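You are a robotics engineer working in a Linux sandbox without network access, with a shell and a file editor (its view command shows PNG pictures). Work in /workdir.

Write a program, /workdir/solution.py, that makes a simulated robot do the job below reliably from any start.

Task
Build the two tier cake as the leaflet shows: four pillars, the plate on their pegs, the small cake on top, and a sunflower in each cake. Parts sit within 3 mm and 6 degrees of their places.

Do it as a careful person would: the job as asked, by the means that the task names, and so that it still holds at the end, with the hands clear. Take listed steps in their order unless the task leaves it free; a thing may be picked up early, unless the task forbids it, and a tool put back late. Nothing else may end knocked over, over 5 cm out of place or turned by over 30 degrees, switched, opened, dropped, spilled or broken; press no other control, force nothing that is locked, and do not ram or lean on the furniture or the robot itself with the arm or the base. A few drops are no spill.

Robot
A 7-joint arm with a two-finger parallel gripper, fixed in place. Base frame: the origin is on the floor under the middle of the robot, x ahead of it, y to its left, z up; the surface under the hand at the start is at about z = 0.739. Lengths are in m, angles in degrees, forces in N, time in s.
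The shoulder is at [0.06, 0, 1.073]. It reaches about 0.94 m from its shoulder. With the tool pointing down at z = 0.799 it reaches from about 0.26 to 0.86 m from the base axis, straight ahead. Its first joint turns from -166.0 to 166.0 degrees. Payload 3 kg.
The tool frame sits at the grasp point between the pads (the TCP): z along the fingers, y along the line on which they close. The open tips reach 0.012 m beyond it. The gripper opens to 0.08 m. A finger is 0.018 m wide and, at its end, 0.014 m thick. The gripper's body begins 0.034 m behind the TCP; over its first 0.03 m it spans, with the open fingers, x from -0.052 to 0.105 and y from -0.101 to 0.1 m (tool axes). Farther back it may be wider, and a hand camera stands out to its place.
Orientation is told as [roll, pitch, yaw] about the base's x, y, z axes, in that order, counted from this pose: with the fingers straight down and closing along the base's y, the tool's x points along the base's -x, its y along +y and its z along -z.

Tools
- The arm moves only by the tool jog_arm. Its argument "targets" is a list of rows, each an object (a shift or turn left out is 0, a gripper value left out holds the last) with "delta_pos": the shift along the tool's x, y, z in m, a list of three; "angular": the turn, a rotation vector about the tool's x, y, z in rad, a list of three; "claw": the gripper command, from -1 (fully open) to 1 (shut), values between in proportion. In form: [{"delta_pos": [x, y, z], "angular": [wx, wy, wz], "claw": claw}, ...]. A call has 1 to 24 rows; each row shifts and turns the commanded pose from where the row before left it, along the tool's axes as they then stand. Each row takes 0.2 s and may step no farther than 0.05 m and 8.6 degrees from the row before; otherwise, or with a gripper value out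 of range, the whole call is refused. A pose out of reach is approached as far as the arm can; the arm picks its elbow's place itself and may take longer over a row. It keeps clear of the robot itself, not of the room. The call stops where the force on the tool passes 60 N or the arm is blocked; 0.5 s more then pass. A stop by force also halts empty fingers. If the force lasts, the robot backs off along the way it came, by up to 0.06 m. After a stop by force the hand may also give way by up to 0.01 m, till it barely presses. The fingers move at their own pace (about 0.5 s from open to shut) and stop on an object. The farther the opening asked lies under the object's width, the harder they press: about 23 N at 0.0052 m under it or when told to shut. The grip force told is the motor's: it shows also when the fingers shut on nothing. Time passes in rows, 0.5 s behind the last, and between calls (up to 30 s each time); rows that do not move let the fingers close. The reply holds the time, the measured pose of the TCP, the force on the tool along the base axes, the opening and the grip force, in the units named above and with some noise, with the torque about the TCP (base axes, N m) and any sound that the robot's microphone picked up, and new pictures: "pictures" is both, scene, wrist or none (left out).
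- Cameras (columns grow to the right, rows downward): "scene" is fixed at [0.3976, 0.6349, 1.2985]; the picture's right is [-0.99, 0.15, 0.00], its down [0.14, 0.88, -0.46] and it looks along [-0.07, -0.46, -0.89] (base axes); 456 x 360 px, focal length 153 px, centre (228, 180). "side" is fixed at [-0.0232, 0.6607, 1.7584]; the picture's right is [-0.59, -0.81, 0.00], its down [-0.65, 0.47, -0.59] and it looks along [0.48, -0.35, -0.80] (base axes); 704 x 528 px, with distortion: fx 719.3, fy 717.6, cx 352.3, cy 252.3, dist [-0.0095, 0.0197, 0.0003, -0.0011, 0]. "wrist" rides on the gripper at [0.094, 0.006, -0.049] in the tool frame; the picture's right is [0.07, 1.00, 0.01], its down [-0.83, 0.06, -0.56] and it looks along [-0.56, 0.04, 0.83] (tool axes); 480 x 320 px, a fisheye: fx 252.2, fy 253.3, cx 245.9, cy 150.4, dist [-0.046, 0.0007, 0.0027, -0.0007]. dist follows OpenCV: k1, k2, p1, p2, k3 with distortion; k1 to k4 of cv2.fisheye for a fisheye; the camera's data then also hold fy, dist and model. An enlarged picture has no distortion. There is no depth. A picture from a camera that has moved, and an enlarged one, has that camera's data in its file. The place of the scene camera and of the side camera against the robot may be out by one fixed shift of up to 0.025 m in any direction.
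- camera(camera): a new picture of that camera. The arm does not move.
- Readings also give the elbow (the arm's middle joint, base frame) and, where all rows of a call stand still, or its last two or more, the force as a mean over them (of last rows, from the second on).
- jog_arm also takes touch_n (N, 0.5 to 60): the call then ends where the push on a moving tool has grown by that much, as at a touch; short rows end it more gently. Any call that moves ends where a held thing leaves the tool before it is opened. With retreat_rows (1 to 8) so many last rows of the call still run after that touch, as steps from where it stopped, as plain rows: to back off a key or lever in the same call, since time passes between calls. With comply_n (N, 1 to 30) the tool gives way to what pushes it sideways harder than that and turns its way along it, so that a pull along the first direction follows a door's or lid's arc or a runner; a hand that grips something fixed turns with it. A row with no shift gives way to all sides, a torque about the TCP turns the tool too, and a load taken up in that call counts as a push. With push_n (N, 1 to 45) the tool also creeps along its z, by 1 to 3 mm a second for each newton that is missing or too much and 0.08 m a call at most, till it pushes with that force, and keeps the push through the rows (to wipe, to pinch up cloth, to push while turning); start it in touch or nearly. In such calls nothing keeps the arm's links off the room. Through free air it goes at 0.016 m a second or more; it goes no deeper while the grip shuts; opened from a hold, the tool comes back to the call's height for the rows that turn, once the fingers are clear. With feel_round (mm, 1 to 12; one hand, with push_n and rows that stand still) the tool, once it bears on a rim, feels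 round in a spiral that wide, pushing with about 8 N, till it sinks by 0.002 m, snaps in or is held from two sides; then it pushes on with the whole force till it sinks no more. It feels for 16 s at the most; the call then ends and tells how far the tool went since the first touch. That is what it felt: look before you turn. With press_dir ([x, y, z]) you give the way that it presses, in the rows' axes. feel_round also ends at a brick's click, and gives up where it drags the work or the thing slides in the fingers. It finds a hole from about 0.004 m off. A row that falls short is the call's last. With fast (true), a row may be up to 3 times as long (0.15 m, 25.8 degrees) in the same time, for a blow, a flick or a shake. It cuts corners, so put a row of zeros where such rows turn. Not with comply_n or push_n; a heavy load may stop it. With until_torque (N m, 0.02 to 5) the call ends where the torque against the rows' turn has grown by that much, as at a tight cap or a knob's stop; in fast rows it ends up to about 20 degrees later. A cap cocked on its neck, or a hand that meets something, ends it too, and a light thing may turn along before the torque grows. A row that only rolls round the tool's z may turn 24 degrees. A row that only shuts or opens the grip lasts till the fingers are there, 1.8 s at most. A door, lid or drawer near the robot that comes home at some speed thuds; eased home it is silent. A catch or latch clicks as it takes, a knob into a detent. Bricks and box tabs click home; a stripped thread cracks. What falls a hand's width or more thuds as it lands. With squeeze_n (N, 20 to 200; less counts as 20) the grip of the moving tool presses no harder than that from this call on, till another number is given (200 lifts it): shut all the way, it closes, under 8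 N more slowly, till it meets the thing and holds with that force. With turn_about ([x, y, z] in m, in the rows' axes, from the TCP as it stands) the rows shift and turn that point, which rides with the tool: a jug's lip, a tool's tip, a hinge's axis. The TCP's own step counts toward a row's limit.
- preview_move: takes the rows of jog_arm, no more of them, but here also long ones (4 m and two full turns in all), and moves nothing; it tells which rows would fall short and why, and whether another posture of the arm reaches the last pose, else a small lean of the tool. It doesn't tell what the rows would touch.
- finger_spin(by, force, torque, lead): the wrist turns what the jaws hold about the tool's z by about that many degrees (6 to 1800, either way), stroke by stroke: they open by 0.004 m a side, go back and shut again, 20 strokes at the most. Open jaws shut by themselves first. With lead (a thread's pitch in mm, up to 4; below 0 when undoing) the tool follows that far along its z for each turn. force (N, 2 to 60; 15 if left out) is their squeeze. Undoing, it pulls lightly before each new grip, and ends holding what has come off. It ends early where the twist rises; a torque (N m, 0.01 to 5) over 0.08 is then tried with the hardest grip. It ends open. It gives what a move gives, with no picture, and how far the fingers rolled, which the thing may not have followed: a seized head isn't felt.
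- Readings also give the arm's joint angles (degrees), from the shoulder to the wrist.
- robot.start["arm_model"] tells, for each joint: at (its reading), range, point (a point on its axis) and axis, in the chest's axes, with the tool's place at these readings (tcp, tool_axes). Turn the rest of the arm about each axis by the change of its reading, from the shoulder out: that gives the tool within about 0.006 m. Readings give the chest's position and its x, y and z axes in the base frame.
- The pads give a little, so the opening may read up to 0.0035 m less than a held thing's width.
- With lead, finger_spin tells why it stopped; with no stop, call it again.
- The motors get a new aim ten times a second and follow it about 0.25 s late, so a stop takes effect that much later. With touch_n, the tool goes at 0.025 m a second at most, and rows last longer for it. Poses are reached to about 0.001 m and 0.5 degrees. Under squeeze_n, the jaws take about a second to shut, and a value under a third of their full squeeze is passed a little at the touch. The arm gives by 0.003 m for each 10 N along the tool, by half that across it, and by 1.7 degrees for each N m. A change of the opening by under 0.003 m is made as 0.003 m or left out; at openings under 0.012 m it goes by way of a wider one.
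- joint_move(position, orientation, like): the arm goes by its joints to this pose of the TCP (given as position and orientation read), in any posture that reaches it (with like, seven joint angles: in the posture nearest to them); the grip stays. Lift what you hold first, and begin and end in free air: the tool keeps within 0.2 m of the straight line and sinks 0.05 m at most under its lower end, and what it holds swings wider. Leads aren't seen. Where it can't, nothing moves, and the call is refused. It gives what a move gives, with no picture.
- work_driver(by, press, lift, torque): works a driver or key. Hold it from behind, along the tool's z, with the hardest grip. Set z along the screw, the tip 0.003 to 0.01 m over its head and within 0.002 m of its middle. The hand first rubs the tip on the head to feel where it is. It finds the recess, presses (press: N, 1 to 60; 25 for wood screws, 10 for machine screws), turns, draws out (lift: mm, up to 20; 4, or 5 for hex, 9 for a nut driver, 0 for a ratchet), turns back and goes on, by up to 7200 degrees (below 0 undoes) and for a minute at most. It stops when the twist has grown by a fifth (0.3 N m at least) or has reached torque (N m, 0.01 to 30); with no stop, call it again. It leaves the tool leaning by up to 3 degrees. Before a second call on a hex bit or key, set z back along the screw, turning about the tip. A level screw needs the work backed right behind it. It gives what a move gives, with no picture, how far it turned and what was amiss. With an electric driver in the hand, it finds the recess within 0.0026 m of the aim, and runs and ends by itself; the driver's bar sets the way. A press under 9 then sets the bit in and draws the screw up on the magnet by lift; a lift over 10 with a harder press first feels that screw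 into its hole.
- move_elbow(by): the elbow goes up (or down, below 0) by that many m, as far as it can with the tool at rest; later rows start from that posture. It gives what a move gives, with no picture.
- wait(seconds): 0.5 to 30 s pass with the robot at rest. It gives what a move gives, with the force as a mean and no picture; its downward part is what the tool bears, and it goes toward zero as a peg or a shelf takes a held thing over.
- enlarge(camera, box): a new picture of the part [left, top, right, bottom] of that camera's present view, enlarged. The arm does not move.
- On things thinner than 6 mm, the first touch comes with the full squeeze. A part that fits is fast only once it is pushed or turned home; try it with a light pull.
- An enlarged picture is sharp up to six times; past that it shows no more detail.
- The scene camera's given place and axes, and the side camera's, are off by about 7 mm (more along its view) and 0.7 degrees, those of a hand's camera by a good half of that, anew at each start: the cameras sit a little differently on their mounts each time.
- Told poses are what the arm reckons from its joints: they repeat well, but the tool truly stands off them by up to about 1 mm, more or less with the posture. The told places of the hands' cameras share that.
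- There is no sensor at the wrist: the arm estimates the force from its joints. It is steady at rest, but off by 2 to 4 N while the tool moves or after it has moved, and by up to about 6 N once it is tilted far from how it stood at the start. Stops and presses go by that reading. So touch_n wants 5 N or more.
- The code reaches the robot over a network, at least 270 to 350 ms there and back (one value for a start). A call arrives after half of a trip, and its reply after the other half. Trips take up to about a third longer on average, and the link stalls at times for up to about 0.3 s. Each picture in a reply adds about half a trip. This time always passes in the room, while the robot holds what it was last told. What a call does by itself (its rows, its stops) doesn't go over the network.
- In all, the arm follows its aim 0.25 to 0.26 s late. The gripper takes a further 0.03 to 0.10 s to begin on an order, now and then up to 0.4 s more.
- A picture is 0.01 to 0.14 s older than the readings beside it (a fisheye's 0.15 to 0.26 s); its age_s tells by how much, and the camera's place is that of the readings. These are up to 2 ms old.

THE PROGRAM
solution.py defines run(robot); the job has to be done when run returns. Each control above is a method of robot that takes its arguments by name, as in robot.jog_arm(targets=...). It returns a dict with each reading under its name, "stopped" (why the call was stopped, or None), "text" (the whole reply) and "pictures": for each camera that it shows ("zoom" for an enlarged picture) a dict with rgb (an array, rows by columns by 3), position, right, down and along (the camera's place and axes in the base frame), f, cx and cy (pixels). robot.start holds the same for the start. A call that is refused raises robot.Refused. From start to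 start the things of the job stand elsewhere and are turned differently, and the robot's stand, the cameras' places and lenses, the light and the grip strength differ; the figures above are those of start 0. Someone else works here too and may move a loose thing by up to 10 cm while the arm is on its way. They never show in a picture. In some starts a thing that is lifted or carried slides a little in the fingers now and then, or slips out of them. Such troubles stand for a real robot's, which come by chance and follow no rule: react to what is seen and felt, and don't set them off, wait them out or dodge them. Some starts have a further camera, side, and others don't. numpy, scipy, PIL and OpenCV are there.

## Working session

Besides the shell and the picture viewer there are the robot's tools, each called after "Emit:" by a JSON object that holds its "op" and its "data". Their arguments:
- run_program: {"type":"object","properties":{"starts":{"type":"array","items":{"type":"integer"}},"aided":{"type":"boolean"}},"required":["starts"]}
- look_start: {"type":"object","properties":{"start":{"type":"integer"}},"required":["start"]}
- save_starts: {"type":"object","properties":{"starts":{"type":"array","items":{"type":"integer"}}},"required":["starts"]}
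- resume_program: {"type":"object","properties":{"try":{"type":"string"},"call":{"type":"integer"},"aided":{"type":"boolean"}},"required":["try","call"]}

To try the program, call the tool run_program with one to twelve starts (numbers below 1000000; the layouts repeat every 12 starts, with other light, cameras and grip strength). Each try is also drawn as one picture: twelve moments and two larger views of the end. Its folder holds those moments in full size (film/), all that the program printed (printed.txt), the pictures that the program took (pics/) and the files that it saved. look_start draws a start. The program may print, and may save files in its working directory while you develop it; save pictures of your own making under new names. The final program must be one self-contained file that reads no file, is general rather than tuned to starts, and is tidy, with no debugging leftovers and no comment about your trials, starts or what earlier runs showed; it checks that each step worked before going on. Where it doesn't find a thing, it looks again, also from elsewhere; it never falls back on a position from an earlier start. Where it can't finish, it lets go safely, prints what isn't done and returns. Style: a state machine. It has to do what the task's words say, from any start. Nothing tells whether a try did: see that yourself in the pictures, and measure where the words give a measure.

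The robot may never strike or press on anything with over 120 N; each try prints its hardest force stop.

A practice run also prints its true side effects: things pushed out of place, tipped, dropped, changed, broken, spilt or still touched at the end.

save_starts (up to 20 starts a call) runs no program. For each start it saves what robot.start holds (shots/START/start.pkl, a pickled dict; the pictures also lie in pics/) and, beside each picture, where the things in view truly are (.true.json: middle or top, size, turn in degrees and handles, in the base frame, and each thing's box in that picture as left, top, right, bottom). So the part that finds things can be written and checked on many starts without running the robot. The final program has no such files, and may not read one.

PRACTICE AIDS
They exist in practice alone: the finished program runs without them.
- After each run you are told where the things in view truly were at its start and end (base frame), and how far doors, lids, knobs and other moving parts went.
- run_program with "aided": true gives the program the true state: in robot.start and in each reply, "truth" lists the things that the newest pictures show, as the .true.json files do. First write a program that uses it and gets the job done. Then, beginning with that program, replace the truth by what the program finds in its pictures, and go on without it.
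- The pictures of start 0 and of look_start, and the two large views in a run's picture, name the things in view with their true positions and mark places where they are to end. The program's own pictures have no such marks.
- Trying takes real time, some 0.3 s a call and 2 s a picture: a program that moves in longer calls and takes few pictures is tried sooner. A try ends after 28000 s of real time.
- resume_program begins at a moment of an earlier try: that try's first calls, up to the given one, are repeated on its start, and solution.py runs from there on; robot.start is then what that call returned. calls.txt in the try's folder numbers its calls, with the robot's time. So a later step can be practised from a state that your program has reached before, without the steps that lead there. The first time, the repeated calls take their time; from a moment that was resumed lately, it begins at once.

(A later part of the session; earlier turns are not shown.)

Emit:
{"op": "run_program", "data": {"starts": [0,1,2,3,4,6,7], "aided": true}}

```text
start 0: the program ran to its end; ended at 358 s after 145 calls; force stops 0; side effects: none; picture: runs/026_start0/film.png
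truly, at the start (base frame, m): large lemon ring cake middle [0.454, 0.202, 0.789], turned -96.0 degrees; white cake pillar middle [0.306, 0.417, 0.796], turned 109.0 degrees; white cake pillar middle [0.358, 0.433, 0.796], turned -37.0 degrees; white cake pillar middle [0.41, 0.448, 0.796], turned -4.0 degrees; white cake pillar middle [0.462, 0.464, 0.796], turned 155.0 degrees; sunflower pick middle [0.585, 0.542, 0.766], turned 171.0 degrees; white separator plate middle [0.575, -0.087, 0.759], turned -82.0 degrees; red velvet top tier middle [0.386, -0.138, 0.797], turned 104.0 degrees; sunflower pick middle [0.571, 0.72, 0.766], turned -130.0 degrees; round riser middle [0.375, -0.129, 0.754], turned -88.0 degrees; leaflet middle [0.788, -0.047, 0.864], turned -86.0 degrees
truly, at the end (base frame, m): large lemon ring cake middle [0.454, 0.202, 0.789], turned -96.0 degrees; white cake pillar middle [0.306, 0.417, 0.796], turned 109.0 degrees; white cake pillar middle [0.358, 0.433, 0.796], turned -37.0 degrees; white cake pillar middle [0.41, 0.448, 0.796], turned -4.0 degrees; white cake pillar middle [0.462, 0.464, 0.796], turned 155.0 degrees; sunflower pick middle [0.585, 0.542, 0.766], turned 171.0 degrees; white separator plate middle [0.575, -0.087, 0.759], turned -82.0 degrees; red velvet top tier middle [0.384, -0.145, 0.797], turned 128.0 degrees; sunflower pick middle [0.571, 0.72, 0.766], turned -130.0 degrees; round riser middle [0.376, -0.129, 0.754], turned -88.0 degrees; leaflet middle [0.788, -0.047, 0.864], turned -86.0 degrees

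start 1: the program ran to its end; ended at 161 s after 66 calls; force stops 0; side effects: tc upper is still touched; picture: runs/026_start1/film.png
truly, at the start (base frame, m): large lemon ring cake middle [0.258, 0.486, 0.792], turned -120.0 degrees; white cake pillar middle [0.016, 0.559, 0.799], turned 161.0 degrees; white cake pillar middle [0.043, 0.603, 0.799], turned -120.0 degrees; white cake pillar middle [0.07, 0.647, 0.799], turned 130.0 degrees; white cake pillar middle [0.097, 0.691, 0.799], turned 61.0 degrees; sunflower pick middle [-0.081, 0.785, 0.771], turned 35.0 degrees; white separator plate middle [0.593, 0.378, 0.764], turned -36.0 degrees; red velvet top tier middle [0.416, 0.163, 0.801], turned 147.0 degrees; sunflower pick middle [0.217, 0.854, 0.771], turned 47.0 degrees; pillar block middle [0.057, 0.625, 0.764], turned -32.0 degrees
truly, at the end (base frame, m): large lemon ring cake middle [0.258, 0.486, 0.792], turned -120.0 degrees; white cake pillar middle [0.016, 0.559, 0.799], turned 161.0 degrees; white cake pillar middle [0.043, 0.603, 0.799], turned -120.0 degrees; white cake pillar middle [0.07, 0.647, 0.799], turned 130.0 degrees; white cake pillar middle [0.097, 0.691, 0.799], turned 61.0 degrees; sunflower pick middle [-0.081, 0.785, 0.771], turned 35.0 degrees; white separator plate middle [0.593, 0.378, 0.764], turned -36.0 degrees; red velvet top tier middle [0.422, 0.148, 0.861], turned 151.0 degrees; sunflower pick middle [0.217, 0.854, 0.771], turned 47.0 degrees; round riser middle [0.425, 0.184, 0.76], turned -22.0 degrees

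start 2: the program ran to its end; ended at 367 s after 153 calls; force stops 0; side effects: tc riser tipped; tc riser on the floor; picture: runs/026_start2/film.png
truly, at the start (base frame, m): large lemon ring cake middle [0.326, 0.396, 0.785], turned -67.0 degrees; white cake pillar middle [0.163, 0.547, 0.792], turned 34.0 degrees; white cake pillar middle [0.21, 0.573, 0.792], turned -147.0 degrees; white cake pillar middle [0.256, 0.6, 0.792], turned -168.0 degrees; white cake pillar middle [0.303, 0.626, 0.792], turned 162.0 degrees; sunflower pick middle [-0.034, 0.696, 0.762], turned 100.0 degrees; white separator plate middle [0.664, 0.132, 0.755], turned -113.0 degrees; red velvet top tier middle [0.47, 0.007, 0.793], turned -146.0 degrees; sunflower pick middle [0.07, 0.779, 0.762], turned 13.0 degrees; flower block middle [0.095, 0.652, 0.755], turned -52.0 degrees; pillar block middle [0.233, 0.587, 0.755], turned -60.0 degrees
truly, at the end (base frame, m): large lemon ring cake middle [0.326, 0.396, 0.785], turned -67.0 degrees; white cake pillar middle [0.163, 0.547, 0.792], turned 34.0 degrees; white cake pillar middle [0.21, 0.573, 0.792], turned -147.0 degrees; white cake pillar middle [0.256, 0.6, 0.792], turned -168.0 degrees; white cake pillar middle [0.303, 0.626, 0.792], turned 162.0 degrees; sunflower pick middle [-0.034, 0.696, 0.762], turned 100.0 degrees; white separator plate middle [0.664, 0.132, 0.755], turned -113.0 degrees; red velvet top tier middle [0.469, -0.015, 0.765], turned 177.0 degrees; sunflower pick middle [0.07, 0.779, 0.762], turned 13.0 degrees

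start 3: the program ran to its end; ended at 158 s after 65 calls; force stops 0; side effects: tc upper broken; tc upper is still touched; picture: runs/026_start3/film.png
truly, at the start (base frame, m): large lemon ring cake middle [0.509, 0.147, 0.794], turned -76.0 degrees; white cake pillar middle [0.459, 0.395, 0.801], turned 86.0 degrees; white cake pillar middle [0.512, 0.399, 0.801], turned 40.0 degrees; white cake pillar middle [0.564, 0.404, 0.801], turned -35.0 degrees; white cake pillar middle [0.617, 0.408, 0.801], turned -79.0 degrees; sunflower pick middle [0.422, 0.501, 0.772], turned 175.0 degrees; white separator plate middle [0.621, -0.211, 0.765], turned 88.0 degrees; red velvet top tier middle [0.422, -0.186, 0.804], turned 169.0 degrees; sunflower pick middle [0.691, 0.61, 0.772], turned -104.0 degrees; pillar block middle [0.538, 0.401, 0.765], turned -85.0 degrees; flower block middle [0.553, 0.534, 0.765], turned -93.0 degrees
truly, at the end (base frame, m): large lemon ring cake middle [0.509, 0.147, 0.794], turned -76.0 degrees; white cake pillar middle [0.459, 0.395, 0.801], turned 86.0 degrees; white cake pillar middle [0.512, 0.399, 0.801], turned 40.0 degrees; white cake pillar middle [0.564, 0.404, 0.801], turned -35.0 degrees; white cake pillar middle [0.617, 0.408, 0.801], turned -79.0 degrees; sunflower pick middle [0.422, 0.501, 0.772], turned 175.0 degrees; white separator plate middle [0.621, -0.211, 0.765], turned 88.0 degrees; red velvet top tier middle [0.415, -0.202, 0.864], turned 170.0 degrees; sunflower pick middle [0.691, 0.61, 0.772], turned -104.0 degrees; round riser middle [0.432, -0.205, 0.761], turned -103.0 degrees

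start 4: the program ran to its end; ended at 311 s after 148 calls; force stops 0; side effects: none; picture: runs/026_start4/film.png
truly, at the start (base frame, m): large lemon ring cake middle [0.343, 0.462, 0.779], turned -9.0 degrees; white cake pillar middle [0.063, 0.554, 0.786], turned -100.0 degrees; white cake pillar middle [0.102, 0.587, 0.786], turned -93.0 degrees; white cake pillar middle [0.142, 0.62, 0.786], turned -42.0 degrees; white cake pillar middle [0.181, 0.653, 0.786], turned 56.0 degrees; sunflower pick middle [-0.078, 0.668, 0.757], turned 119.0 degrees; white separator plate middle [0.629, 0.292, 0.75], turned -54.0 degrees; red velvet top tier middle [0.505, 0.143, 0.788], turned -24.0 degrees; sunflower pick middle [0.096, 0.822, 0.757], turned 95.0 degrees; pillar block middle [0.122, 0.603, 0.751], turned -50.0 degrees; flower block middle [0.101, 0.717, 0.76], turned 130.0 degrees
truly, at the end (base frame, m): large lemon ring cake middle [0.343, 0.462, 0.779], turned -9.0 degrees; white cake pillar middle [0.063, 0.554, 0.786], turned -100.0 degrees; white cake pillar middle [0.102, 0.587, 0.786], turned -93.0 degrees; white cake pillar middle [0.142, 0.62, 0.786], turned -42.0 degrees; white cake pillar middle [0.181, 0.653, 0.786], turned 56.0 degrees; sunflower pick middle [-0.078, 0.668, 0.757], turned 119.0 degrees; white separator plate middle [0.629, 0.292, 0.75], turned -54.0 degrees; red velvet top tier middle [0.513, 0.135, 0.788], turned -24.0 degrees; sunflower pick middle [0.096, 0.822, 0.757], turned 95.0 degrees

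start 6: the program ran to its end; ended at 356 s after 144 calls; force stops 1, the hardest at 60 N; side effects: none; picture: runs/026_start6/film.png
truly, at the start (base frame, m): large lemon ring cake middle [0.436, 0.236, 0.782], turned -172.0 degrees; white cake pillar middle [0.415, 0.485, 0.789], turned -175.0 degrees; white cake pillar middle [0.467, 0.491, 0.789], turned 3.0 degrees; white cake pillar middle [0.519, 0.497, 0.789], turned 46.0 degrees; white cake pillar middle [0.571, 0.502, 0.789], turned 15.0 degrees; sunflower pick middle [0.4, 0.672, 0.76], turned 160.0 degrees; white separator plate middle [0.549, -0.029, 0.753], turned 33.0 degrees; red velvet top tier middle [0.396, -0.114, 0.792], turned 161.0 degrees; sunflower pick middle [0.597, 0.667, 0.754], turned -124.0 degrees; pillar block middle [0.493, 0.494, 0.753], turned -84.0 degrees
truly, at the end (base frame, m): large lemon ring cake middle [0.436, 0.236, 0.782], turned -172.0 degrees; white cake pillar middle [0.415, 0.485, 0.789], turned -175.0 degrees; white cake pillar middle [0.467, 0.491, 0.789], turned 3.0 degrees; white cake pillar middle [0.519, 0.497, 0.789], turned 46.0 degrees; white cake pillar middle [0.571, 0.502, 0.789], turned 15.0 degrees; sunflower pick middle [0.4, 0.672, 0.76], turned 160.0 degrees; white separator plate middle [0.549, -0.029, 0.753], turned 33.0 degrees; red velvet top tier middle [0.389, -0.13, 0.792], turned 149.0 degrees; sunflower pick middle [0.597, 0.667, 0.754], turned -124.0 degrees; round riser middle [0.383, -0.127, 0.749], turned -104.0 degrees; leaflet middle [0.814, 0.005, 0.86], turned -79.0 degrees

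start 7: the program ran to its end; ended at 346 s after 156 calls; force stops 2, the hardest at 93 N; side effects: tc upper broken; tc upper is still touched; picture: runs/026_start7/film.png
truly, at the start (base frame, m): large lemon ring cake middle [0.566, -0.349, 0.788], turned -128.0 degrees; white cake pillar middle [0.647, -0.092, 0.795], turned -64.0 degrees; white cake pillar middle [0.686, -0.131, 0.795], turned 144.0 degrees; white cake pillar middle [0.725, -0.169, 0.795], turned 120.0 degrees; white cake pillar middle [0.764, -0.208, 0.795], turned 52.0 degrees; sunflower pick middle [0.812, 0.024, 0.765], turned 153.0 degrees; white separator plate middle [0.37, -0.57, 0.758], turned -139.0 degrees; red velvet top tier middle [0.23, -0.453, 0.796], turned -80.0 degrees; sunflower pick middle [0.942, -0.121, 0.765], turned 17.0 degrees
truly, at the end (base frame, m): large lemon ring cake middle [0.566, -0.349, 0.788], turned -128.0 degrees; white cake pillar middle [0.647, -0.092, 0.795], turned -64.0 degrees; white cake pillar middle [0.686, -0.131, 0.795], turned 144.0 degrees; white cake pillar middle [0.725, -0.169, 0.795], turned 120.0 degrees; white cake pillar middle [0.764, -0.208, 0.795], turned 52.0 degrees; sunflower pick middle [0.812, 0.024, 0.765], turned 153.0 degrees; white separator plate middle [0.37, -0.57, 0.758], turned -139.0 degrees; red velvet top tier middle [0.198, -0.462, 0.852], turned -91.0 degrees; sunflower pick middle [0.942, -0.121, 0.765], turned 17.0 degrees; round riser middle [0.195, -0.509, 0.752], turned -99.0 degrees; leaflet middle [0.584, -0.733, 0.88], turned -134.0 degrees
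```

```bash
cd /workdir && for d in runs/026_*; do echo $d; grep -E -A12 'CRASH' $d/log.txt; grep -E ' Q ' $d/log.txt | cut -c10-190 | sed -E 's/ +/ /g'; done
```

```text
runs/026_start0
20 23 y36 49.7:1.8 46.7:4.8 44.3:7.4 t3 [-1 -1 2] up 6.7 t2 [0 0 2] 20s 6.8 t2 [0 0 1] Fz -4.9 -1.1
10 20 y35 45.7:16.6! t1 [ 0 -1 0] up 3.7 t10 [ -1 -1 -17] ! 20s 0.2 t0 [ -2 4 -30] Fz -1.0 -0.7
 0 20 y52 47.4:0.8 44.4:1.8 41.8:5.5 t1 [0 1 0] up 3.6 t5 [ 1 1 -5] 20s 3.6 t6 [ 1 1 -6] Fz -5.2 -0.1
15 18 y54 48.5:0.8! 45.8:4.0 43.6:8.1 t1 [0 2 1] up 6.4 t1 [0 2 2] 20s 6.2 t1 [0 2 2] Fz -5.2 -0.9
20 23 y56 45.7:14.5! t1 [-1 1 1] up 3.6 t9 [ 1 -1 -9] 20s 2.9 t14 [ 2 0 -14] Fz -4.8 -0.7
10 20 y58 47.9:1.1 42.9:2.2 42.7:4.9 t1 [-1 0 2] up 5.1 t3 [0 0 1] 20s 4.2 t4 [1 1 1] Fz -4.5 0.3
 0 20 y60 47.4:3.5! t0 [-2 1 -1] up 0.1 t0 [ -1 -1 -30] 20s 0.1 t0 [ -1 -1 -30] Fz 1.0 -1.1
runs/026_start1
20 23 y32 48.7:3.4 46.2:3.3! 43.6:6.5 t3 [-1 -1 1] up 6.2 t3 [-2 -1 2] 20s 6.2 t3 [-2 -2 1] Fz -1.5 -0.6
10 20 y37 47.8:0.6! 44.2:3.3 42.4:5.8 t1 [ 1 -1 1] up 5.5 t0 [ 1 -1 1] 20s 5.1 t0 [ 1 -1 0] Fz -2.5 -1.3
 0 20 y32 47.1:0.1! 45.9:14.1 t0 [ 1 0 -1] up 14.4 t1 [ 1 -2 0] 20s 15.9 t1 [ 0 -1 0] Fz -1.3 -2.9
STUCK
runs/026_start2
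20 23 y33 49.0:0.8! 45.6:2.5 42.9:5.9 t2 [0 1 2] up 5.9 t2 [0 0 2] 20s 5.3 t2 [0 0 2] Fz -1.2 -1.6
10 20 y33 47.7:1.5! 45.1:2.3 41.8:4.0 t1 [0 1 1] up 4.1 t1 [0 2 2] 20s 3.7 t1 [0 2 1] Fz -2.8 -1.0
 0 20 y29 46.7:1.1! 44.1:1.9 41.1:5.8 t0 [0 1 1] up 4.8 t1 [1 1 0] 20s 4.4 t1 [1 1 0] Fz -2.9 -1.8
15 18 y28 48.5:1.6! 45.1:3.5! 43.1:6.0 t2 [1 2 1] up 6.7 t3 [0 1 0] 20s 5.1 t3 [-1 1 1] Fz -3.0 -2.2
20 23 y24 49.3:1.4 45.9:3.6 t2 [ 1 -1 1] up 3.4 t4 [-1 -1 0] ! 20s 3.1 t5 [-2 -1 0] Fz -3.3 -0.8
10 20 y24 48.0:0.8 44.3:2.6! 41.8:2.2 t5 [0 1 3] up 2.5 t5 [-1 1 4] 20s 1.9 t5 [0 1 4] Fz -2.0 -2.0
 0 20 y89 46.7:0.1 43.9:0.0 40.8:0.1 t0 [0 0 1] up 0.1 t0 [ 0 0 -30] 20s 0.1 t0 [ 0 0 -30] Fz -3.1 -1.8
runs/026_start3
20 23 y16 48.8:2.8! 46.1:7.3! t3 [-1 -1 1] up 0.1 t1 [ 1 -2 -30] 20s 0.0 t0 [ 1 -2 -30] Fz -0.3 1.1
10 20 y18 47.7:0.0 44.5:0.9! 41.9:2.1! t1 [ 0 -1 1] up 2.6 t1 [ 0 -1 0] 20s 2.3 t1 [ 0 -1 1] Fz -2.1 -0.6
 0 20 y21 46.9:0.5 43.8:1.1! 43.5:27.2 t1 [-1 -1 0] up 27.9 t1 [-1 -2 0] 20s 29.2 t1 [ 0 -1 1] Fz -1.3 -3.7
STUCK
runs/026_start4
20 23 y48 45.9:14.1 t1 [-1 -1 1] up 0.1 t0 [ 0 -2 -14] LOST -0.4
10 20 y50 48.1:0.8 45.7:2.4 43.0:6.2 t0 [0 0 1] up 5.9 t1 [1 1 1] 20s 5.7 t1 [1 1 1] Fz -3.5 -1.2
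 0 20 y50 47.3:1.1 44.5:3.3 42.8:6.4 t0 [1 2 1] up 5.4 t9 [ -1 2 -13] 20s 5.0 t12 [ 0 2 -17] Fz -5.0 -0.8
15 18 y54 48.1:1.0! 46.5:4.2 44.3:7.3 t1 [1 1 1] up 7.6 t2 [0 2 1] 20s 7.8 t2 [0 1 2] Fz -4.3 -1.6
20 23 y53 49.1:2.3 46.8:3.9 t1 [0 1 2] up 0.1 t0 [ 1 -3 -24] LOST -0.4
10 20 y54 48.7:1.1! 45.2:3.2 t0 [0 1 0] up 5.8 t8 [ 1 1 -8] 20s 0.0 t0 [ 1 3 -30] Fz -0.5 -0.8
 0 20 y51 46.9:0.8! 44.8:2.6 42.3:7.5 t1 [0 0 1] up 6.1 t6 [ 0 0 -6] 20s 6.3 t6 [ 0 0 -6] Fz -3.7 -1.5
runs/026_start6
20 23 y89 49.0:2.7! 45.7:5.2! t3 [0 1 2] up 4.9 t3 [1 1 2] 20s 5.3 t3 [0 1 2] Fz -4.4 -0.5
10 20 y86 47.9:1.2! 45.5:4.2 42.5:8.7 t1 [0 1 1] up 7.8 t1 [1 2 2] 20s 7.9 t1 [1 2 2] Fz -2.2 -0.2
 0 20 y82 45.7:3.4! 44.7:4.0! 41.9:8.2 t0 [ 0 0 -1] up 9.2 t0 [ 1 1 -1] 20s 8.3 t0 [ 1 1 -2] Fz -1.6 -0.4
15 18 y80 48.4:3.3! 45.7:6.9 t3 [0 1 3] up 6.3 t4 [0 2 3] 20s 5.7 t4 [0 1 3] Fz -2.7 -0.1
20 23 y78 49.0:4.0 t1 [0 0 1] up 3.4 t1 [0 0 1] ! 20s 3.7 t1 [0 0 1] Fz -2.5 -1.1
10 20 y78 48.2:1.8 45.2:5.9 t1 [0 0 1] up 5.4 t1 [0 1 1] 20s 5.0 t1 [0 0 1] Fz -1.8 -0.6
 0 20 y79 47.4:1.5 44.1:5.9 t0 [1 1 0] up 4.2 t2 [ 0 0 -2] ! 20s 4.9 t2 [ 0 0 -3] Fz -2.6 -0.9
runs/026_start7
20 23 y79 48.4:2.0! 45.3:4.0! 43.6:5.0! t3 [ 2 -1 1] up 0.3 t1 [ 2 -5 -16] LOST -1.2
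10 20 y77 47.9:0.0 44.1:1.6! 42.1:1.3! t2 [ 0 -1 0] up 2.0 t2 [-1 -2 -9] 20s 1.9 t9 [ -1 -2 -18] Fz -2.2 -1.2
 0 20 y76 BUMP 47.3:0.0 44.1:1.9! 41.8:3.6! t1 [ 0 -2 -2] up 0.0 t1 [ 1 -1 -30] ! 20s 0.0 t1 [ 1 -1 -30] Fz -0.2 -0.4
15 18 y73 48.4:0.0 45.3:1.8! 42.4:2.3! t2 [ 0 -1 2] up 2.3 t2 [-1 -1 1] 20s 2.4 t1 [-1 -1 1] Fz -2.7 -1.0
20 23 y70 49.3:0.3 45.6:2.0! 41.3:4.0! t3 [-1 -2 1] up 4.6 t3 [ 1 -2 0] 20s 3.9 t2 [ 0 -2 0] Fz -3.5 -0.8
10 20 y74 47.9:0.0 45.3:0.4! 42.1:1.7! t1 [ 0 -1 0] up 0.1 t1 [ -3 -1 -30] 20s 0.1 t1 [ -2 -1 -29] Fz 0.7 -1.4
 0 20 y72 47.6:0.3 43.8:2.2 42.1:9.4! t4 [-1 -2 -1] up 10.6 t3 [ 0 -2 -3] 20s 11.8 t3 [ 0 -2 -2] Fz -2.6 -3.9
STUCK
```

```bash
cd /workdir && ls && wc -l src/*.py dev/*.py tools/* && cat src/01_base.py src/02_shapes.py
```

```text
dev
mk
mr
pics
runs
shots
solution.py
src
start0
tools
   118 src/01_base.py
   115 src/02_shapes.py
   217 src/03_sight.py
   130 src/04_find.py
   165 src/05_arm.py
   124 src/06_plan.py
   334 src/07_job.py
    68 dev/base.py
    25 dev/col.py
     8 dev/d1.py
    17 dev/d2.py
     9 dev/d3.py
    17 dev/d4.py
     8 dev/d5.py
    16 dev/d6.py
    24 dev/d7.py
    25 dev/e1.py
     8 dev/e10.py
    32 dev/e2.py
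    24 dev/e3.py
    28 dev/e4.py
    25 dev/e5.py
    41 dev/e6.py
    20 dev/e7.py
    26 dev/e8.py
    10 dev/e9.py
    54 dev/fit0.py
    73 dev/hooks.py
    36 dev/lib.py
    15 dev/prof.py
    52 dev/prof2.py
    31 dev/replay.py
    16 dev/t1.py
    16 dev/t2.py
    23 dev/t3.py
    12 dev/t4.py
    20 dev/t5.py
    17 tools/chart.py
     5 tools/ed.py
     3 tools/lg
    13 tools/mont.py
    12 tools/show.py
    15 tools/summ.py
  2047 total
"""Builds the two tier cake: sunflower, four pillars, plate, small cake, sunflower.

Everything is measured with the wrist camera. A sweep over the table finds the things roughly by
their colours; their outlines, fitted in enlarged pictures, then give their poses on the table, in
the hand and on the cake. The state machine at the end of the file (class Job) takes each part
through FIND, PICK, CARRY, INSERT, RELEASE and VERIFY, and goes back wherever a check fails.
"""
from contextlib import suppress
from dataclasses import dataclass, replace
from itertools import product

import cv2
import numpy as np
from scipy import ndimage
from scipy.spatial.transform import Rotation

# ------------------------------------------------------------------------------------- geometry

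MM = 0.001
DEG = np.pi / 180
X, Y, UP = np.eye(3)
FINGERS_DOWN = np.diag([-1.0, 1.0, -1.0])
SHOULDER = np.array([0.06, 0.0, 1.073])


class Trouble(Exception):
    """A step did not go as it should."""


def rotation(vector):
    return Rotation.from_rotvec(vector).as_matrix()


def rotation_vector(matrix):
    return Rotation.from_matrix(matrix).as_rotvec()


def yaw(angle):
    c, s = np.cos(angle), np.sin(angle)
    return np.array([[c, -s, 0.0], [s, c, 0.0], [0.0, 0.0, 1.0]])


def norm(vectors):
    return np.linalg.norm(vectors, axis=-1)


def unit(vectors):
    return vectors / (norm(vectors)[..., None] + 1e-12)


def swing(a, b):
    """The shortest turn from direction a to direction b, as a rotation vector."""
    normal = np.cross(a, b)
    return unit(normal) * np.arctan2(norm(normal), a @ b)


def wrap(angle, period=2 * np.pi):
    return (angle + period / 2) % period - period / 2


def bearing(point):
    return np.arctan2(point[1], point[0] - SHOULDER[0])


def reach(point):
    return norm((point - SHOULDER)[:2])


def polar(angle, radius, z):
    return np.array([SHOULDER[0] + radius * np.cos(angle), radius * np.sin(angle), z])


def circle(count, start=0.0):
    angles = start + np.arange(count) * 2 * np.pi / count
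    return np.stack([np.cos(angles), np.sin(angles), np.zeros(count)], axis=1)


def lattice(low, high, step=np.inf):
    """Points that fill a box; its corners alone when no step is given."""
    axes = [np.linspace(a, b, 2 + int(abs(b - a) / step)) for a, b in zip(low, high)]
    return np.stack(np.meshgrid(*axes), axis=-1).reshape(-1, 3)


class Pose:
    """A place p and the axes R of a frame."""

    def __init__(self, p=(0, 0, 0), R=None):
        self.p = np.array(p, float)
        self.R = np.eye(3) if R is None else R

    def __matmul__(self, other):
        return Pose(self.outward(other.p), self.R @ other.R)

    def inverse(self):
        return Pose(-self.p @ self.R, self.R.T)

    def outward(self, points):
        return points @ self.R.T + self.p

    def inward(self, points):
        return (points - self.p) @ self.R

    def shifted(self, by):
        return Pose(self.p + by, self.R)

    @property
    def axis(self):
        return self.R[:, 2]

    @property
    def tilt(self):
        return np.arccos(np.clip(self.R[2, 2], -1, 1))

    @property
    def heading(self):
        return np.arctan2(self.R[1, 0] - self.R[0, 1], self.R[0, 0] + self.R[1, 1])


# --------------------------------------------------------------------------------------- shapes
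# Sizes are those of the nominal kit, in mm; the scale of the kit at hand is measured.

TINTS = {
    "white": lambda r, g, b: 2 * np.minimum(r, b) - np.maximum(r, b),
    "dark": lambda r, g, b: -(r + g) / 2,
    "green": lambda r, g, b: 1.5 * g - r,
    "yellow": lambda r, g, b: 1.5 * g - b,
    "warm": lambda r, g, b: r - b,
    "red": lambda r, g, b: r - 1.5 * g,
}


@dataclass(frozen=True, eq=False)
class Turned:
    """A solid of revolution that has more of a tint than what lies behind it."""
    profile: tuple               # (radius, height) from the foot up; a single pair is a disc
    tint: str
    shown: tuple = (-999, 999)   # the heights between which its outline counts
    rough: float = 0.0           # how far the true outline strays from the smooth one
    at: Pose = Pose()            # its pose within the thing, in nominal metres

    def corners(self):
        first, last = self.profile[0][1], self.profile[-1][1]
        return np.array([(0, first), *self.profile, (0, last + 1e-3)]).T * MM

    def hull(self):
        return self.at.outward(np.vstack([(r + self.rough) * circle(24) + z * UP
                                          for r, z in self.profile]) * MM)

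    def outline(self, eye):
        """Points of the silhouette seen from the eye, and their outward normals."""
        eye = self.at.inward(eye)
        r, z = self.corners()
        lengths = np.hypot(np.diff(r), np.diff(z))
        out, up = np.diff(z) / lengths, -np.diff(r) / lengths
        pieces = []
        for k in range(1, len(r) - 1):
            ring = circle(int(24 + r[k] / (0.4 * MM)))
            points = r[k] * ring + z[k] * UP
            below, above = out[k - 1] * ring + up[k - 1] * UP, out[k] * ring + up[k] * UP
            rim = ((eye - points) * below).sum(1) * ((eye - points) * above).sum(1) < 0
            across = ring if len(self.profile) == 1 else below + above
            pieces.append((points[rim], np.cross(UP, ring)[rim], across[rim]))
        for k in np.flatnonzero(out > 0.01):
            graze = (r[k] - up[k] * (eye[2] - z[k]) / out[k]) / (norm(eye[:2]) + 1e-9)
            for side in (-1, 1) if abs(graze) < 1 else ():
                way = yaw(np.arctan2(eye[1], eye[0]) + side * np.arccos(graze)) @ X
                a, b = r[k] * way + z[k] * UP, r[k + 1] * way + z[k + 1] * UP
                points = np.linspace(a, b, 3 + int(lengths[k] / (1.5 * MM)))[1:-1]
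                pieces.append(np.broadcast_arrays(points, b - a, out[k] * way + up[k] * UP))
        points, along, across = (np.vstack(column) for column in zip(*pieces))
        normals = unit(np.cross(points - eye, along))
        normals *= np.sign((normals * across).sum(1))[:, None]
        depths = np.linspace(-1, 1, 60)[:, None, None] * np.hypot(r.max(), np.ptp(z))
        rays = points + 0.5 * MM * normals + depths * unit(points - eye)
        covered = (norm(rays[..., :2]) < np.interp(rays[..., 2], z, r, 0, 0)).any(0)
        keep = ~covered & (points[:, 2] > self.shown[0] * MM) & (points[:, 2] < self.shown[1] * MM)
        return self.at.outward(points[keep]), normals[keep] @ self.at.R.T


@dataclass(frozen=True, eq=False)
class Petals(Turned):
    """A ring of eleven pointed petals; the profile runs from a petal's shoulders to its tip."""
    half_width: float = 0.0

    def outline(self, eye):
        (base, low), (tip, high) = self.profile
        ends = np.array([[(base, side * self.half_width, low), (tip, 0, high)] @ yaw(k * 2 * np.pi / 11)
                         for k in range(11) for side in (-1, 1)]) * MM
        shoulders, tips = self.at.outward(np.repeat(ends, 6, axis=0)).swapaxes(0, 1)
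        points = shoulders + np.tile(np.linspace(0, 0.85, 6), len(ends))[:, None] * (tips - shoulders)
        normals = unit(np.cross(points - eye, tips - shoulders))
        return points, normals * np.sign((normals * (tips - tips.mean(0))).sum(1))[:, None]


def placed(shape, pose):
    return tuple(replace(solid, at=pose @ solid.at) for solid in shape)


PEG_CIRCLE = 63 * MM * circle(4)


def four(shape):
    return sum((placed(shape, Pose(point)) for point in PEG_CIRCLE), ())


TUBE = (Turned(((11.6, -14), (11.6, -0.3)), "green", shown=(-13, 1)),)
SOCKET = (Turned(((10.1, -3), (10.1, 0)), "white", shown=(-0.5, 1)), Turned(((5, -2),), "dark"))
LARGE_CAKE = TUBE + four(SOCKET)
HEART = (Turned(((17.1, 36.7), (17.1, 46.4), (15.6, 49.3), (12, 50.2), (2, 51.3)), "dark"),)
ROUND_FLOWER = HEART + (Turned(((40.7, 41),), "yellow", rough=3.5),)
FLOWER_SHAPE = HEART + (
    Petals(((40.25, 41.05), (45.15, 42.05)), "yellow", half_width=5),
    Petals(((38.85, 41), (41.75, 41.45)), "yellow", half_width=3.6, at=Pose(R=yaw(np.pi))))
PILLAR_SHAPE = (Turned(((3, 0), (4.5, 2), (4.5, 32.4), (10.1, 32.4), (10.1, 35.6), (7.7, 40.5),
                        (7.7, 84), (10.1, 87.5), (10.1, 91.3), (3.7, 91.3), (3.7, 96), (2.8, 97.6)),
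                       "white"),)
PLATE_RIM = (Turned(((78.4, 0.5), (78.4, 6)), "white"),)
PLATE_SHAPE = PLATE_RIM + four((Turned(((4.25, 6),), "dark"),)) + (Turned(((3.9, 35),), "dark"),)
SMALL_CAKE_SHAPE = (Turned(((72.7, 0), (72.7, 2.7), (61, 2.7), (63, 25), (55, 45), (36, 56)), "warm",
                           shown=(-1, 2.8)),
                    Turned(((57.3, 2.8), (58.8, 12), (57.5, 22), (54.7, 32), (48.5, 40)), "red",
                           shown=(0, 14), rough=1))
LARGE_CAKE_BODY = Turned(((138, -95), (122, -76), (118, -56), (112, -37), (100, -18), (75, 0)), "warm")
LARGE_CAKE_HEIGHT = 95.3 * MM


def finger_hulls(gap):
    """The tip and the shank of either finger, in the tool frame."""
    tip = lattice((-10, -1, -10), (10, 16, 13))
    shank = np.vstack([lattice((-10, 7, -9), (10, 17, -9)), lattice((-13, 14, -36), (13, 40, -36))])
    return [(part * MM + gap / 2 * Y) * (1, side, 1) for side in (-1, 1) for part in (tip, shank)]
```

```bash
cd /workdir && cat src/03_sight.py
```

```text
# ---------------------------------------------------------------------------------- outline fits

class View:
    """A picture of the wrist camera, with the pose from which it was taken."""

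    def __init__(self, picture, mount, bracket):
        axes = np.array([picture["right"], picture["down"], picture["along"]], float).T
        self.told = Pose(picture["position"], Rotation.from_matrix(axes).as_matrix())
        self.pose = self.told @ mount
        self.tool = self.told @ bracket.inverse()
        self.lens = Lens(picture)
        self.rgb = np.asarray(picture["rgb"], np.float32)
        self.free = np.zeros(self.rgb.shape[:2], np.uint8)
        self.free[3:-3, 3:-3] = 1
        self.squash = 0.0   # by what share a soft thing in the hand shows narrower than it is
        self.cache = {}

    def pixels(self, points):
        squashed = points - self.squash * self.tool.inward(points)[..., 1:2] * self.tool.R[:, 1]
        return self.lens.pixels(self.pose.inward(squashed))

    def screen(self, hull):
        """Leaves out what a convex body hides."""
        ahead = hull[unit(self.pose.inward(hull))[:, 2] > 0.1]
        if len(ahead) > 2:
            cv2.fillConvexPoly(self.free, cv2.convexHull(self.pixels(ahead).astype(np.int32)), 0)

    def at(self, image, pixels):
        rows, columns = self.free.shape
        whole = np.rint(pixels).astype(int)
        return image[whole[..., 1].clip(0, rows - 1), whole[..., 0].clip(0, columns - 1)]

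    def tint(self, name):
        if name not in self.cache:
            smooth = cv2.GaussianBlur(self.rgb, (0, 0), 0.8)
            self.cache[name] = TINTS[name](*np.moveaxis(np.log(smooth + 40), 2, 0))
        return self.cache[name]

    def slopes(self, name, blur):
        """The height of the tint's steps along the columns and the rows."""
        if (name, blur) not in self.cache:
            down, right = np.gradient(cv2.GaussianBlur(self.tint(name), (0, 0), blur))
            self.cache[name, blur] = np.dstack([right, down]) * (2.5 * blur * self.free[..., None])
        return self.cache[name, blur]


class Lens:
    def __init__(self, picture):
        self.focal = np.array([picture["f"], picture.get("fy") or picture["f"]], float)
        self.centre = np.array([picture["cx"], picture["cy"]]) - 0.5
        self.fisheye = picture["dist"] if picture.get("model") == "fisheye" else None
        self.size = np.array(np.shape(picture["rgb"])[1::-1])

    def pixels(self, points):
        if self.fisheye is None:
            return self.centre + self.focal * points[..., :2] / np.maximum(points[..., 2:], 1e-3)
        angle = np.minimum(np.arctan2(norm(points[..., :2]), points[..., 2]), 1.4)
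        bent = angle * np.polyval([*self.fisheye[::-1], 1], angle ** 2)
        return self.centre + self.focal * unit(points[..., :2]) * bent[..., None]


class Trace:
    """The outline of one solid as it should show in one view."""
    CONTRAST = 0.12

    def __init__(self, solid, pose, scale, view):
        points, normals = solid.outline(pose.inward(view.pose.p) / scale)
        self.solid, self.view = solid, view
        self.points, self.normals = pose.outward(points * scale), normals @ pose.R.T
        self.pixels = view.pixels(self.points)
        self.per_mm = view.pixels(self.points + MM * self.normals) - self.pixels

    def votes(self, shifts, blur):
        """How much of the outline meets an edge, for each shift in the picture."""
        blur = max(1, round(blur * (1 + self.solid.rough / 2)))
        slopes = self.view.at(self.view.slopes(self.solid.tint, blur), self.pixels[::2] + shifts[:, None])
        normals = unit(self.per_mm[::2])
        across = -(slopes * normals).sum(2)
        along = slopes[..., 0] * normals[:, 1] - slopes[..., 1] * normals[:, 0]
        return np.tanh(np.maximum(across - abs(along), 0) / (3 * self.CONTRAST)).sum(1)

    def find_edges(self, shift, window):
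        """Notes how far outside each visible point the edge lies (mm), and how sure it is."""
        seen = self.view.at(self.view.free, self.pixels + shift) > 0
        self.points, self.normals = self.points[seen], self.normals[seen]
        self.pixels, self.per_mm = self.pixels[seen], self.per_mm[seen]
        self.misses = self.sure = np.zeros(0)
        if not seen.any():
            return self
        step = 0.5 / norm(self.per_mm).mean()
        half = int((window + self.solid.rough) / step) + 2
        offsets = np.arange(-half - 8, half + 9) * step
        probes = (self.pixels + shift)[:, None] + self.per_mm[:, None] * offsets[:, None]
        tints = ndimage.map_coordinates(self.view.tint(self.solid.tint),
                                        [probes[..., 1], probes[..., 0]], order=1, mode="nearest")
        fall = -10 * ndimage.gaussian_filter1d(tints, 2.5, order=1)[:, 7:-7]
        rows, peak = np.arange(len(fall)), fall[:, 1:-1].argmax(1) + 1
        before, top, after = fall[rows, peak - 1], fall[rows, peak], fall[rows, peak + 1]
        between = np.clip(0.5 * (after - before) / (2 * top - before - after + 1e-9), -1, 1)
        self.misses = (peak - 1 - half + between) * step + self.per_mm @ shift / norm(self.per_mm) ** 2
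        self.sure = np.clip(top / self.CONTRAST - 0.3, 0, 1) * (top >= np.maximum(before, after))
        return self

    def jacobian(self, frame):
        """How far (mm) the points move outward as the thing shifts (mm) and turns (degrees)."""
        normals = self.normals @ frame.R
        return np.hstack([normals, np.cross(frame.inward(self.points), normals) * DEG / MM])


def nudged(pose, frame, step):
    """The pose after a shift (mm) and turn (degrees) in the given frame."""
    return frame @ Pose(step[:3] * MM, rotation(step[3:6] * DEG)) @ frame.inverse() @ pose


def best_shift(shape, pose, scale, view, within):
    """The shift in the picture, up to so many mm, at which the outline fits best, and its score."""
    per_mm = view.lens.focal[0] * MM / max(view.pose.inward(pose.p)[2], 0.05)
    step = max(0.8, within / 14)
    offsets = np.arange(-(within // step), within // step + 1) * step * per_mm
    shifts = np.stack(np.meshgrid(offsets, offsets), axis=-1).reshape(-1, 2)
    traces = [Trace(solid, pose, scale, view) for solid in shape]
    votes = sum(trace.votes(shifts, 0.7 * step * per_mm) for trace in traces)
    return shifts[votes.argmax()], 2 * votes.max() / sum(len(trace.points) + 1 for trace in traces)


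def robust_step(traces, jacobian, drift, spread, window):
    """One least squares step that ignores stray edges; each kind of outline may show a bit fat."""
    profiles = list(dict.fromkeys(trace.solid.profile for trace in traces))
    kinds = np.concatenate([np.full(len(t.misses), profiles.index(t.solid.profile)) for t in traces])
    rough = np.concatenate([np.full(len(t.misses), t.solid.rough) for t in traces])
    misses = np.concatenate([trace.misses for trace in traces])
    weights = np.concatenate([trace.sure for trace in traces]) / (0.4 + 0.4 * rough) ** 2
    rows = np.hstack([jacobian, np.eye(len(profiles))[kinds]])
    stiffness = np.r_[spread, np.full(len(profiles), 0.15)] ** -2.0
    pull = stiffness * np.r_[drift, np.zeros(len(profiles))]
    trust = 1.0
    for softness in (2, 1, 0.5, 0.3, 0.2, 0.2, 0.2, 0.2):
        weighted = rows.T * (weights * trust)
        step = np.linalg.solve(weighted @ rows + np.diag(stiffness), weighted @ misses - pull)
        trust = 1 / (1 + ((misses - rows @ step) / (softness * window + rough)) ** 2)
    return step[:len(drift)]


@dataclass
class Fit:
    pose: Pose
    quality: float   # the share of the visible outline that lies on an edge
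    traces: list

    @property
    def error(self):
        return np.minimum(abs(np.concatenate([[1.0]] + [trace.misses for trace in self.traces])), 0.6).mean()


def agreement(traces):
    hits = sum((t.sure * (abs(t.misses) < 0.6 + t.solid.rough)).sum() for t in traces)
    return hits / (sum(len(trace.misses) for trace in traces) + 5)


def fit(shape, scale, guesses, views, spread, within, frame=None):
    """Fits a shape to the views, starting from the most promising of the guessed poses.

    spread: how far the pose may lie off the guess (mm and degrees), in the axes of frame.
    within: how far (mm) to search for the outline in each view.
    Of several views each may slip a little, since the arm does not know its pose exactly.
    """
    starts = [(guess, [best_shift(shape, guess, scale, view, within) for view in views])
              for guess in guesses]
    starts.sort(key=lambda start: -sum(score for _, score in start[1]))
    spread = np.r_[spread, np.full(3 * len(views), 0.6 if len(views) > 1 else 0.01)]
    fits = []
    for pose, found in starts[:3]:
        shifts, drift = [shift for shift, _ in found], np.zeros(len(spread))
        pivot = frame or Pose(pose.p)
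        for window in (2.5, 2.0, 1.5, 1.0, 0.8, None):
            traces = [Trace(solid, pose.shifted(slip * MM), scale, view).find_edges(shift, window or 2.0)
                      for view, shift, slip in zip(views, shifts, drift[6:].reshape(-1, 3)) for solid in shape]
            if window:
                jacobian = np.vstack([np.c_[t.jacobian(pivot), np.kron([t.view is v for v in views], t.normals)]
                                      for t in traces])
                step = robust_step(traces, jacobian, drift, spread, window)
                pose, drift, shifts = nudged(pose, pivot, step), drift + step, np.zeros((len(views), 2))
        fits.append(Fit(pose, agreement(traces), traces))
    return max(fits, key=lambda one: one.quality)


def calibrate(views, cake, scale, mount):
    """Finds the large cake's pose, the kit's scale and the camera's error on its bracket together."""
    shifts = [best_shift(LARGE_CAKE, cake, scale, view, 10)[0] for view in views]
    spread = [50, 50, 15, 0.1, 0.1, 20, 3, 3, 7, 0.5, 0.5, 0.5, 4]
    for window in (3.0, 2.5, 2.0, 1.5, 1.0, 0.8, 0.8):
        traces = [Trace(solid, cake, scale, view).find_edges(shift, window)
                  for view, shift in zip(views, shifts) for solid in LARGE_CAKE]
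        pivot = Pose(cake.p)
        jacobian = np.vstack([np.c_[t.jacobian(pivot), -t.jacobian(t.view.pose),
                                    ((t.points - cake.p) * t.normals).sum(1) / MM / 100] for t in traces])
        drift = np.r_[0, 0, 0, swing(UP, cake.axis) / DEG,
                      mount.p / MM, rotation_vector(mount.R) / DEG, 100 * (scale - 1)]
        step = robust_step(traces, jacobian, drift, spread, window)
        cake, mount = nudged(cake, pivot, step), mount @ nudged(Pose(), Pose(), step[6:])
        scale, shifts = scale * (1 + step[12] / 100), np.zeros((len(views), 2))
        for view in views:
            view.pose = view.told @ mount
    traces = [Trace(solid, cake, scale, view).find_edges(np.zeros(2), 2.0)
              for view in views for solid in LARGE_CAKE]
    return Fit(cake, agreement(traces), traces), scale, mount


def turned_to_marks(pose, scale, views, tint, count, rings):
    """The pose, turned about its axis so that x points at one of so many evenly spaced marks."""
    samples = 720 // count
    points = pose.outward(np.array([r * circle(count * samples) + z * UP for r, z in rings]) * MM * scale)
    tints = np.array([view.at(view.tint(tint), view.pixels(points)) for view in views])
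    folded = ndimage.gaussian_filter1d(tints.reshape(-1, samples).mean(0), 7, mode="wrap")
    return pose @ Pose(R=yaw(2 * np.pi * folded.argmax() / (count * samples)))
```

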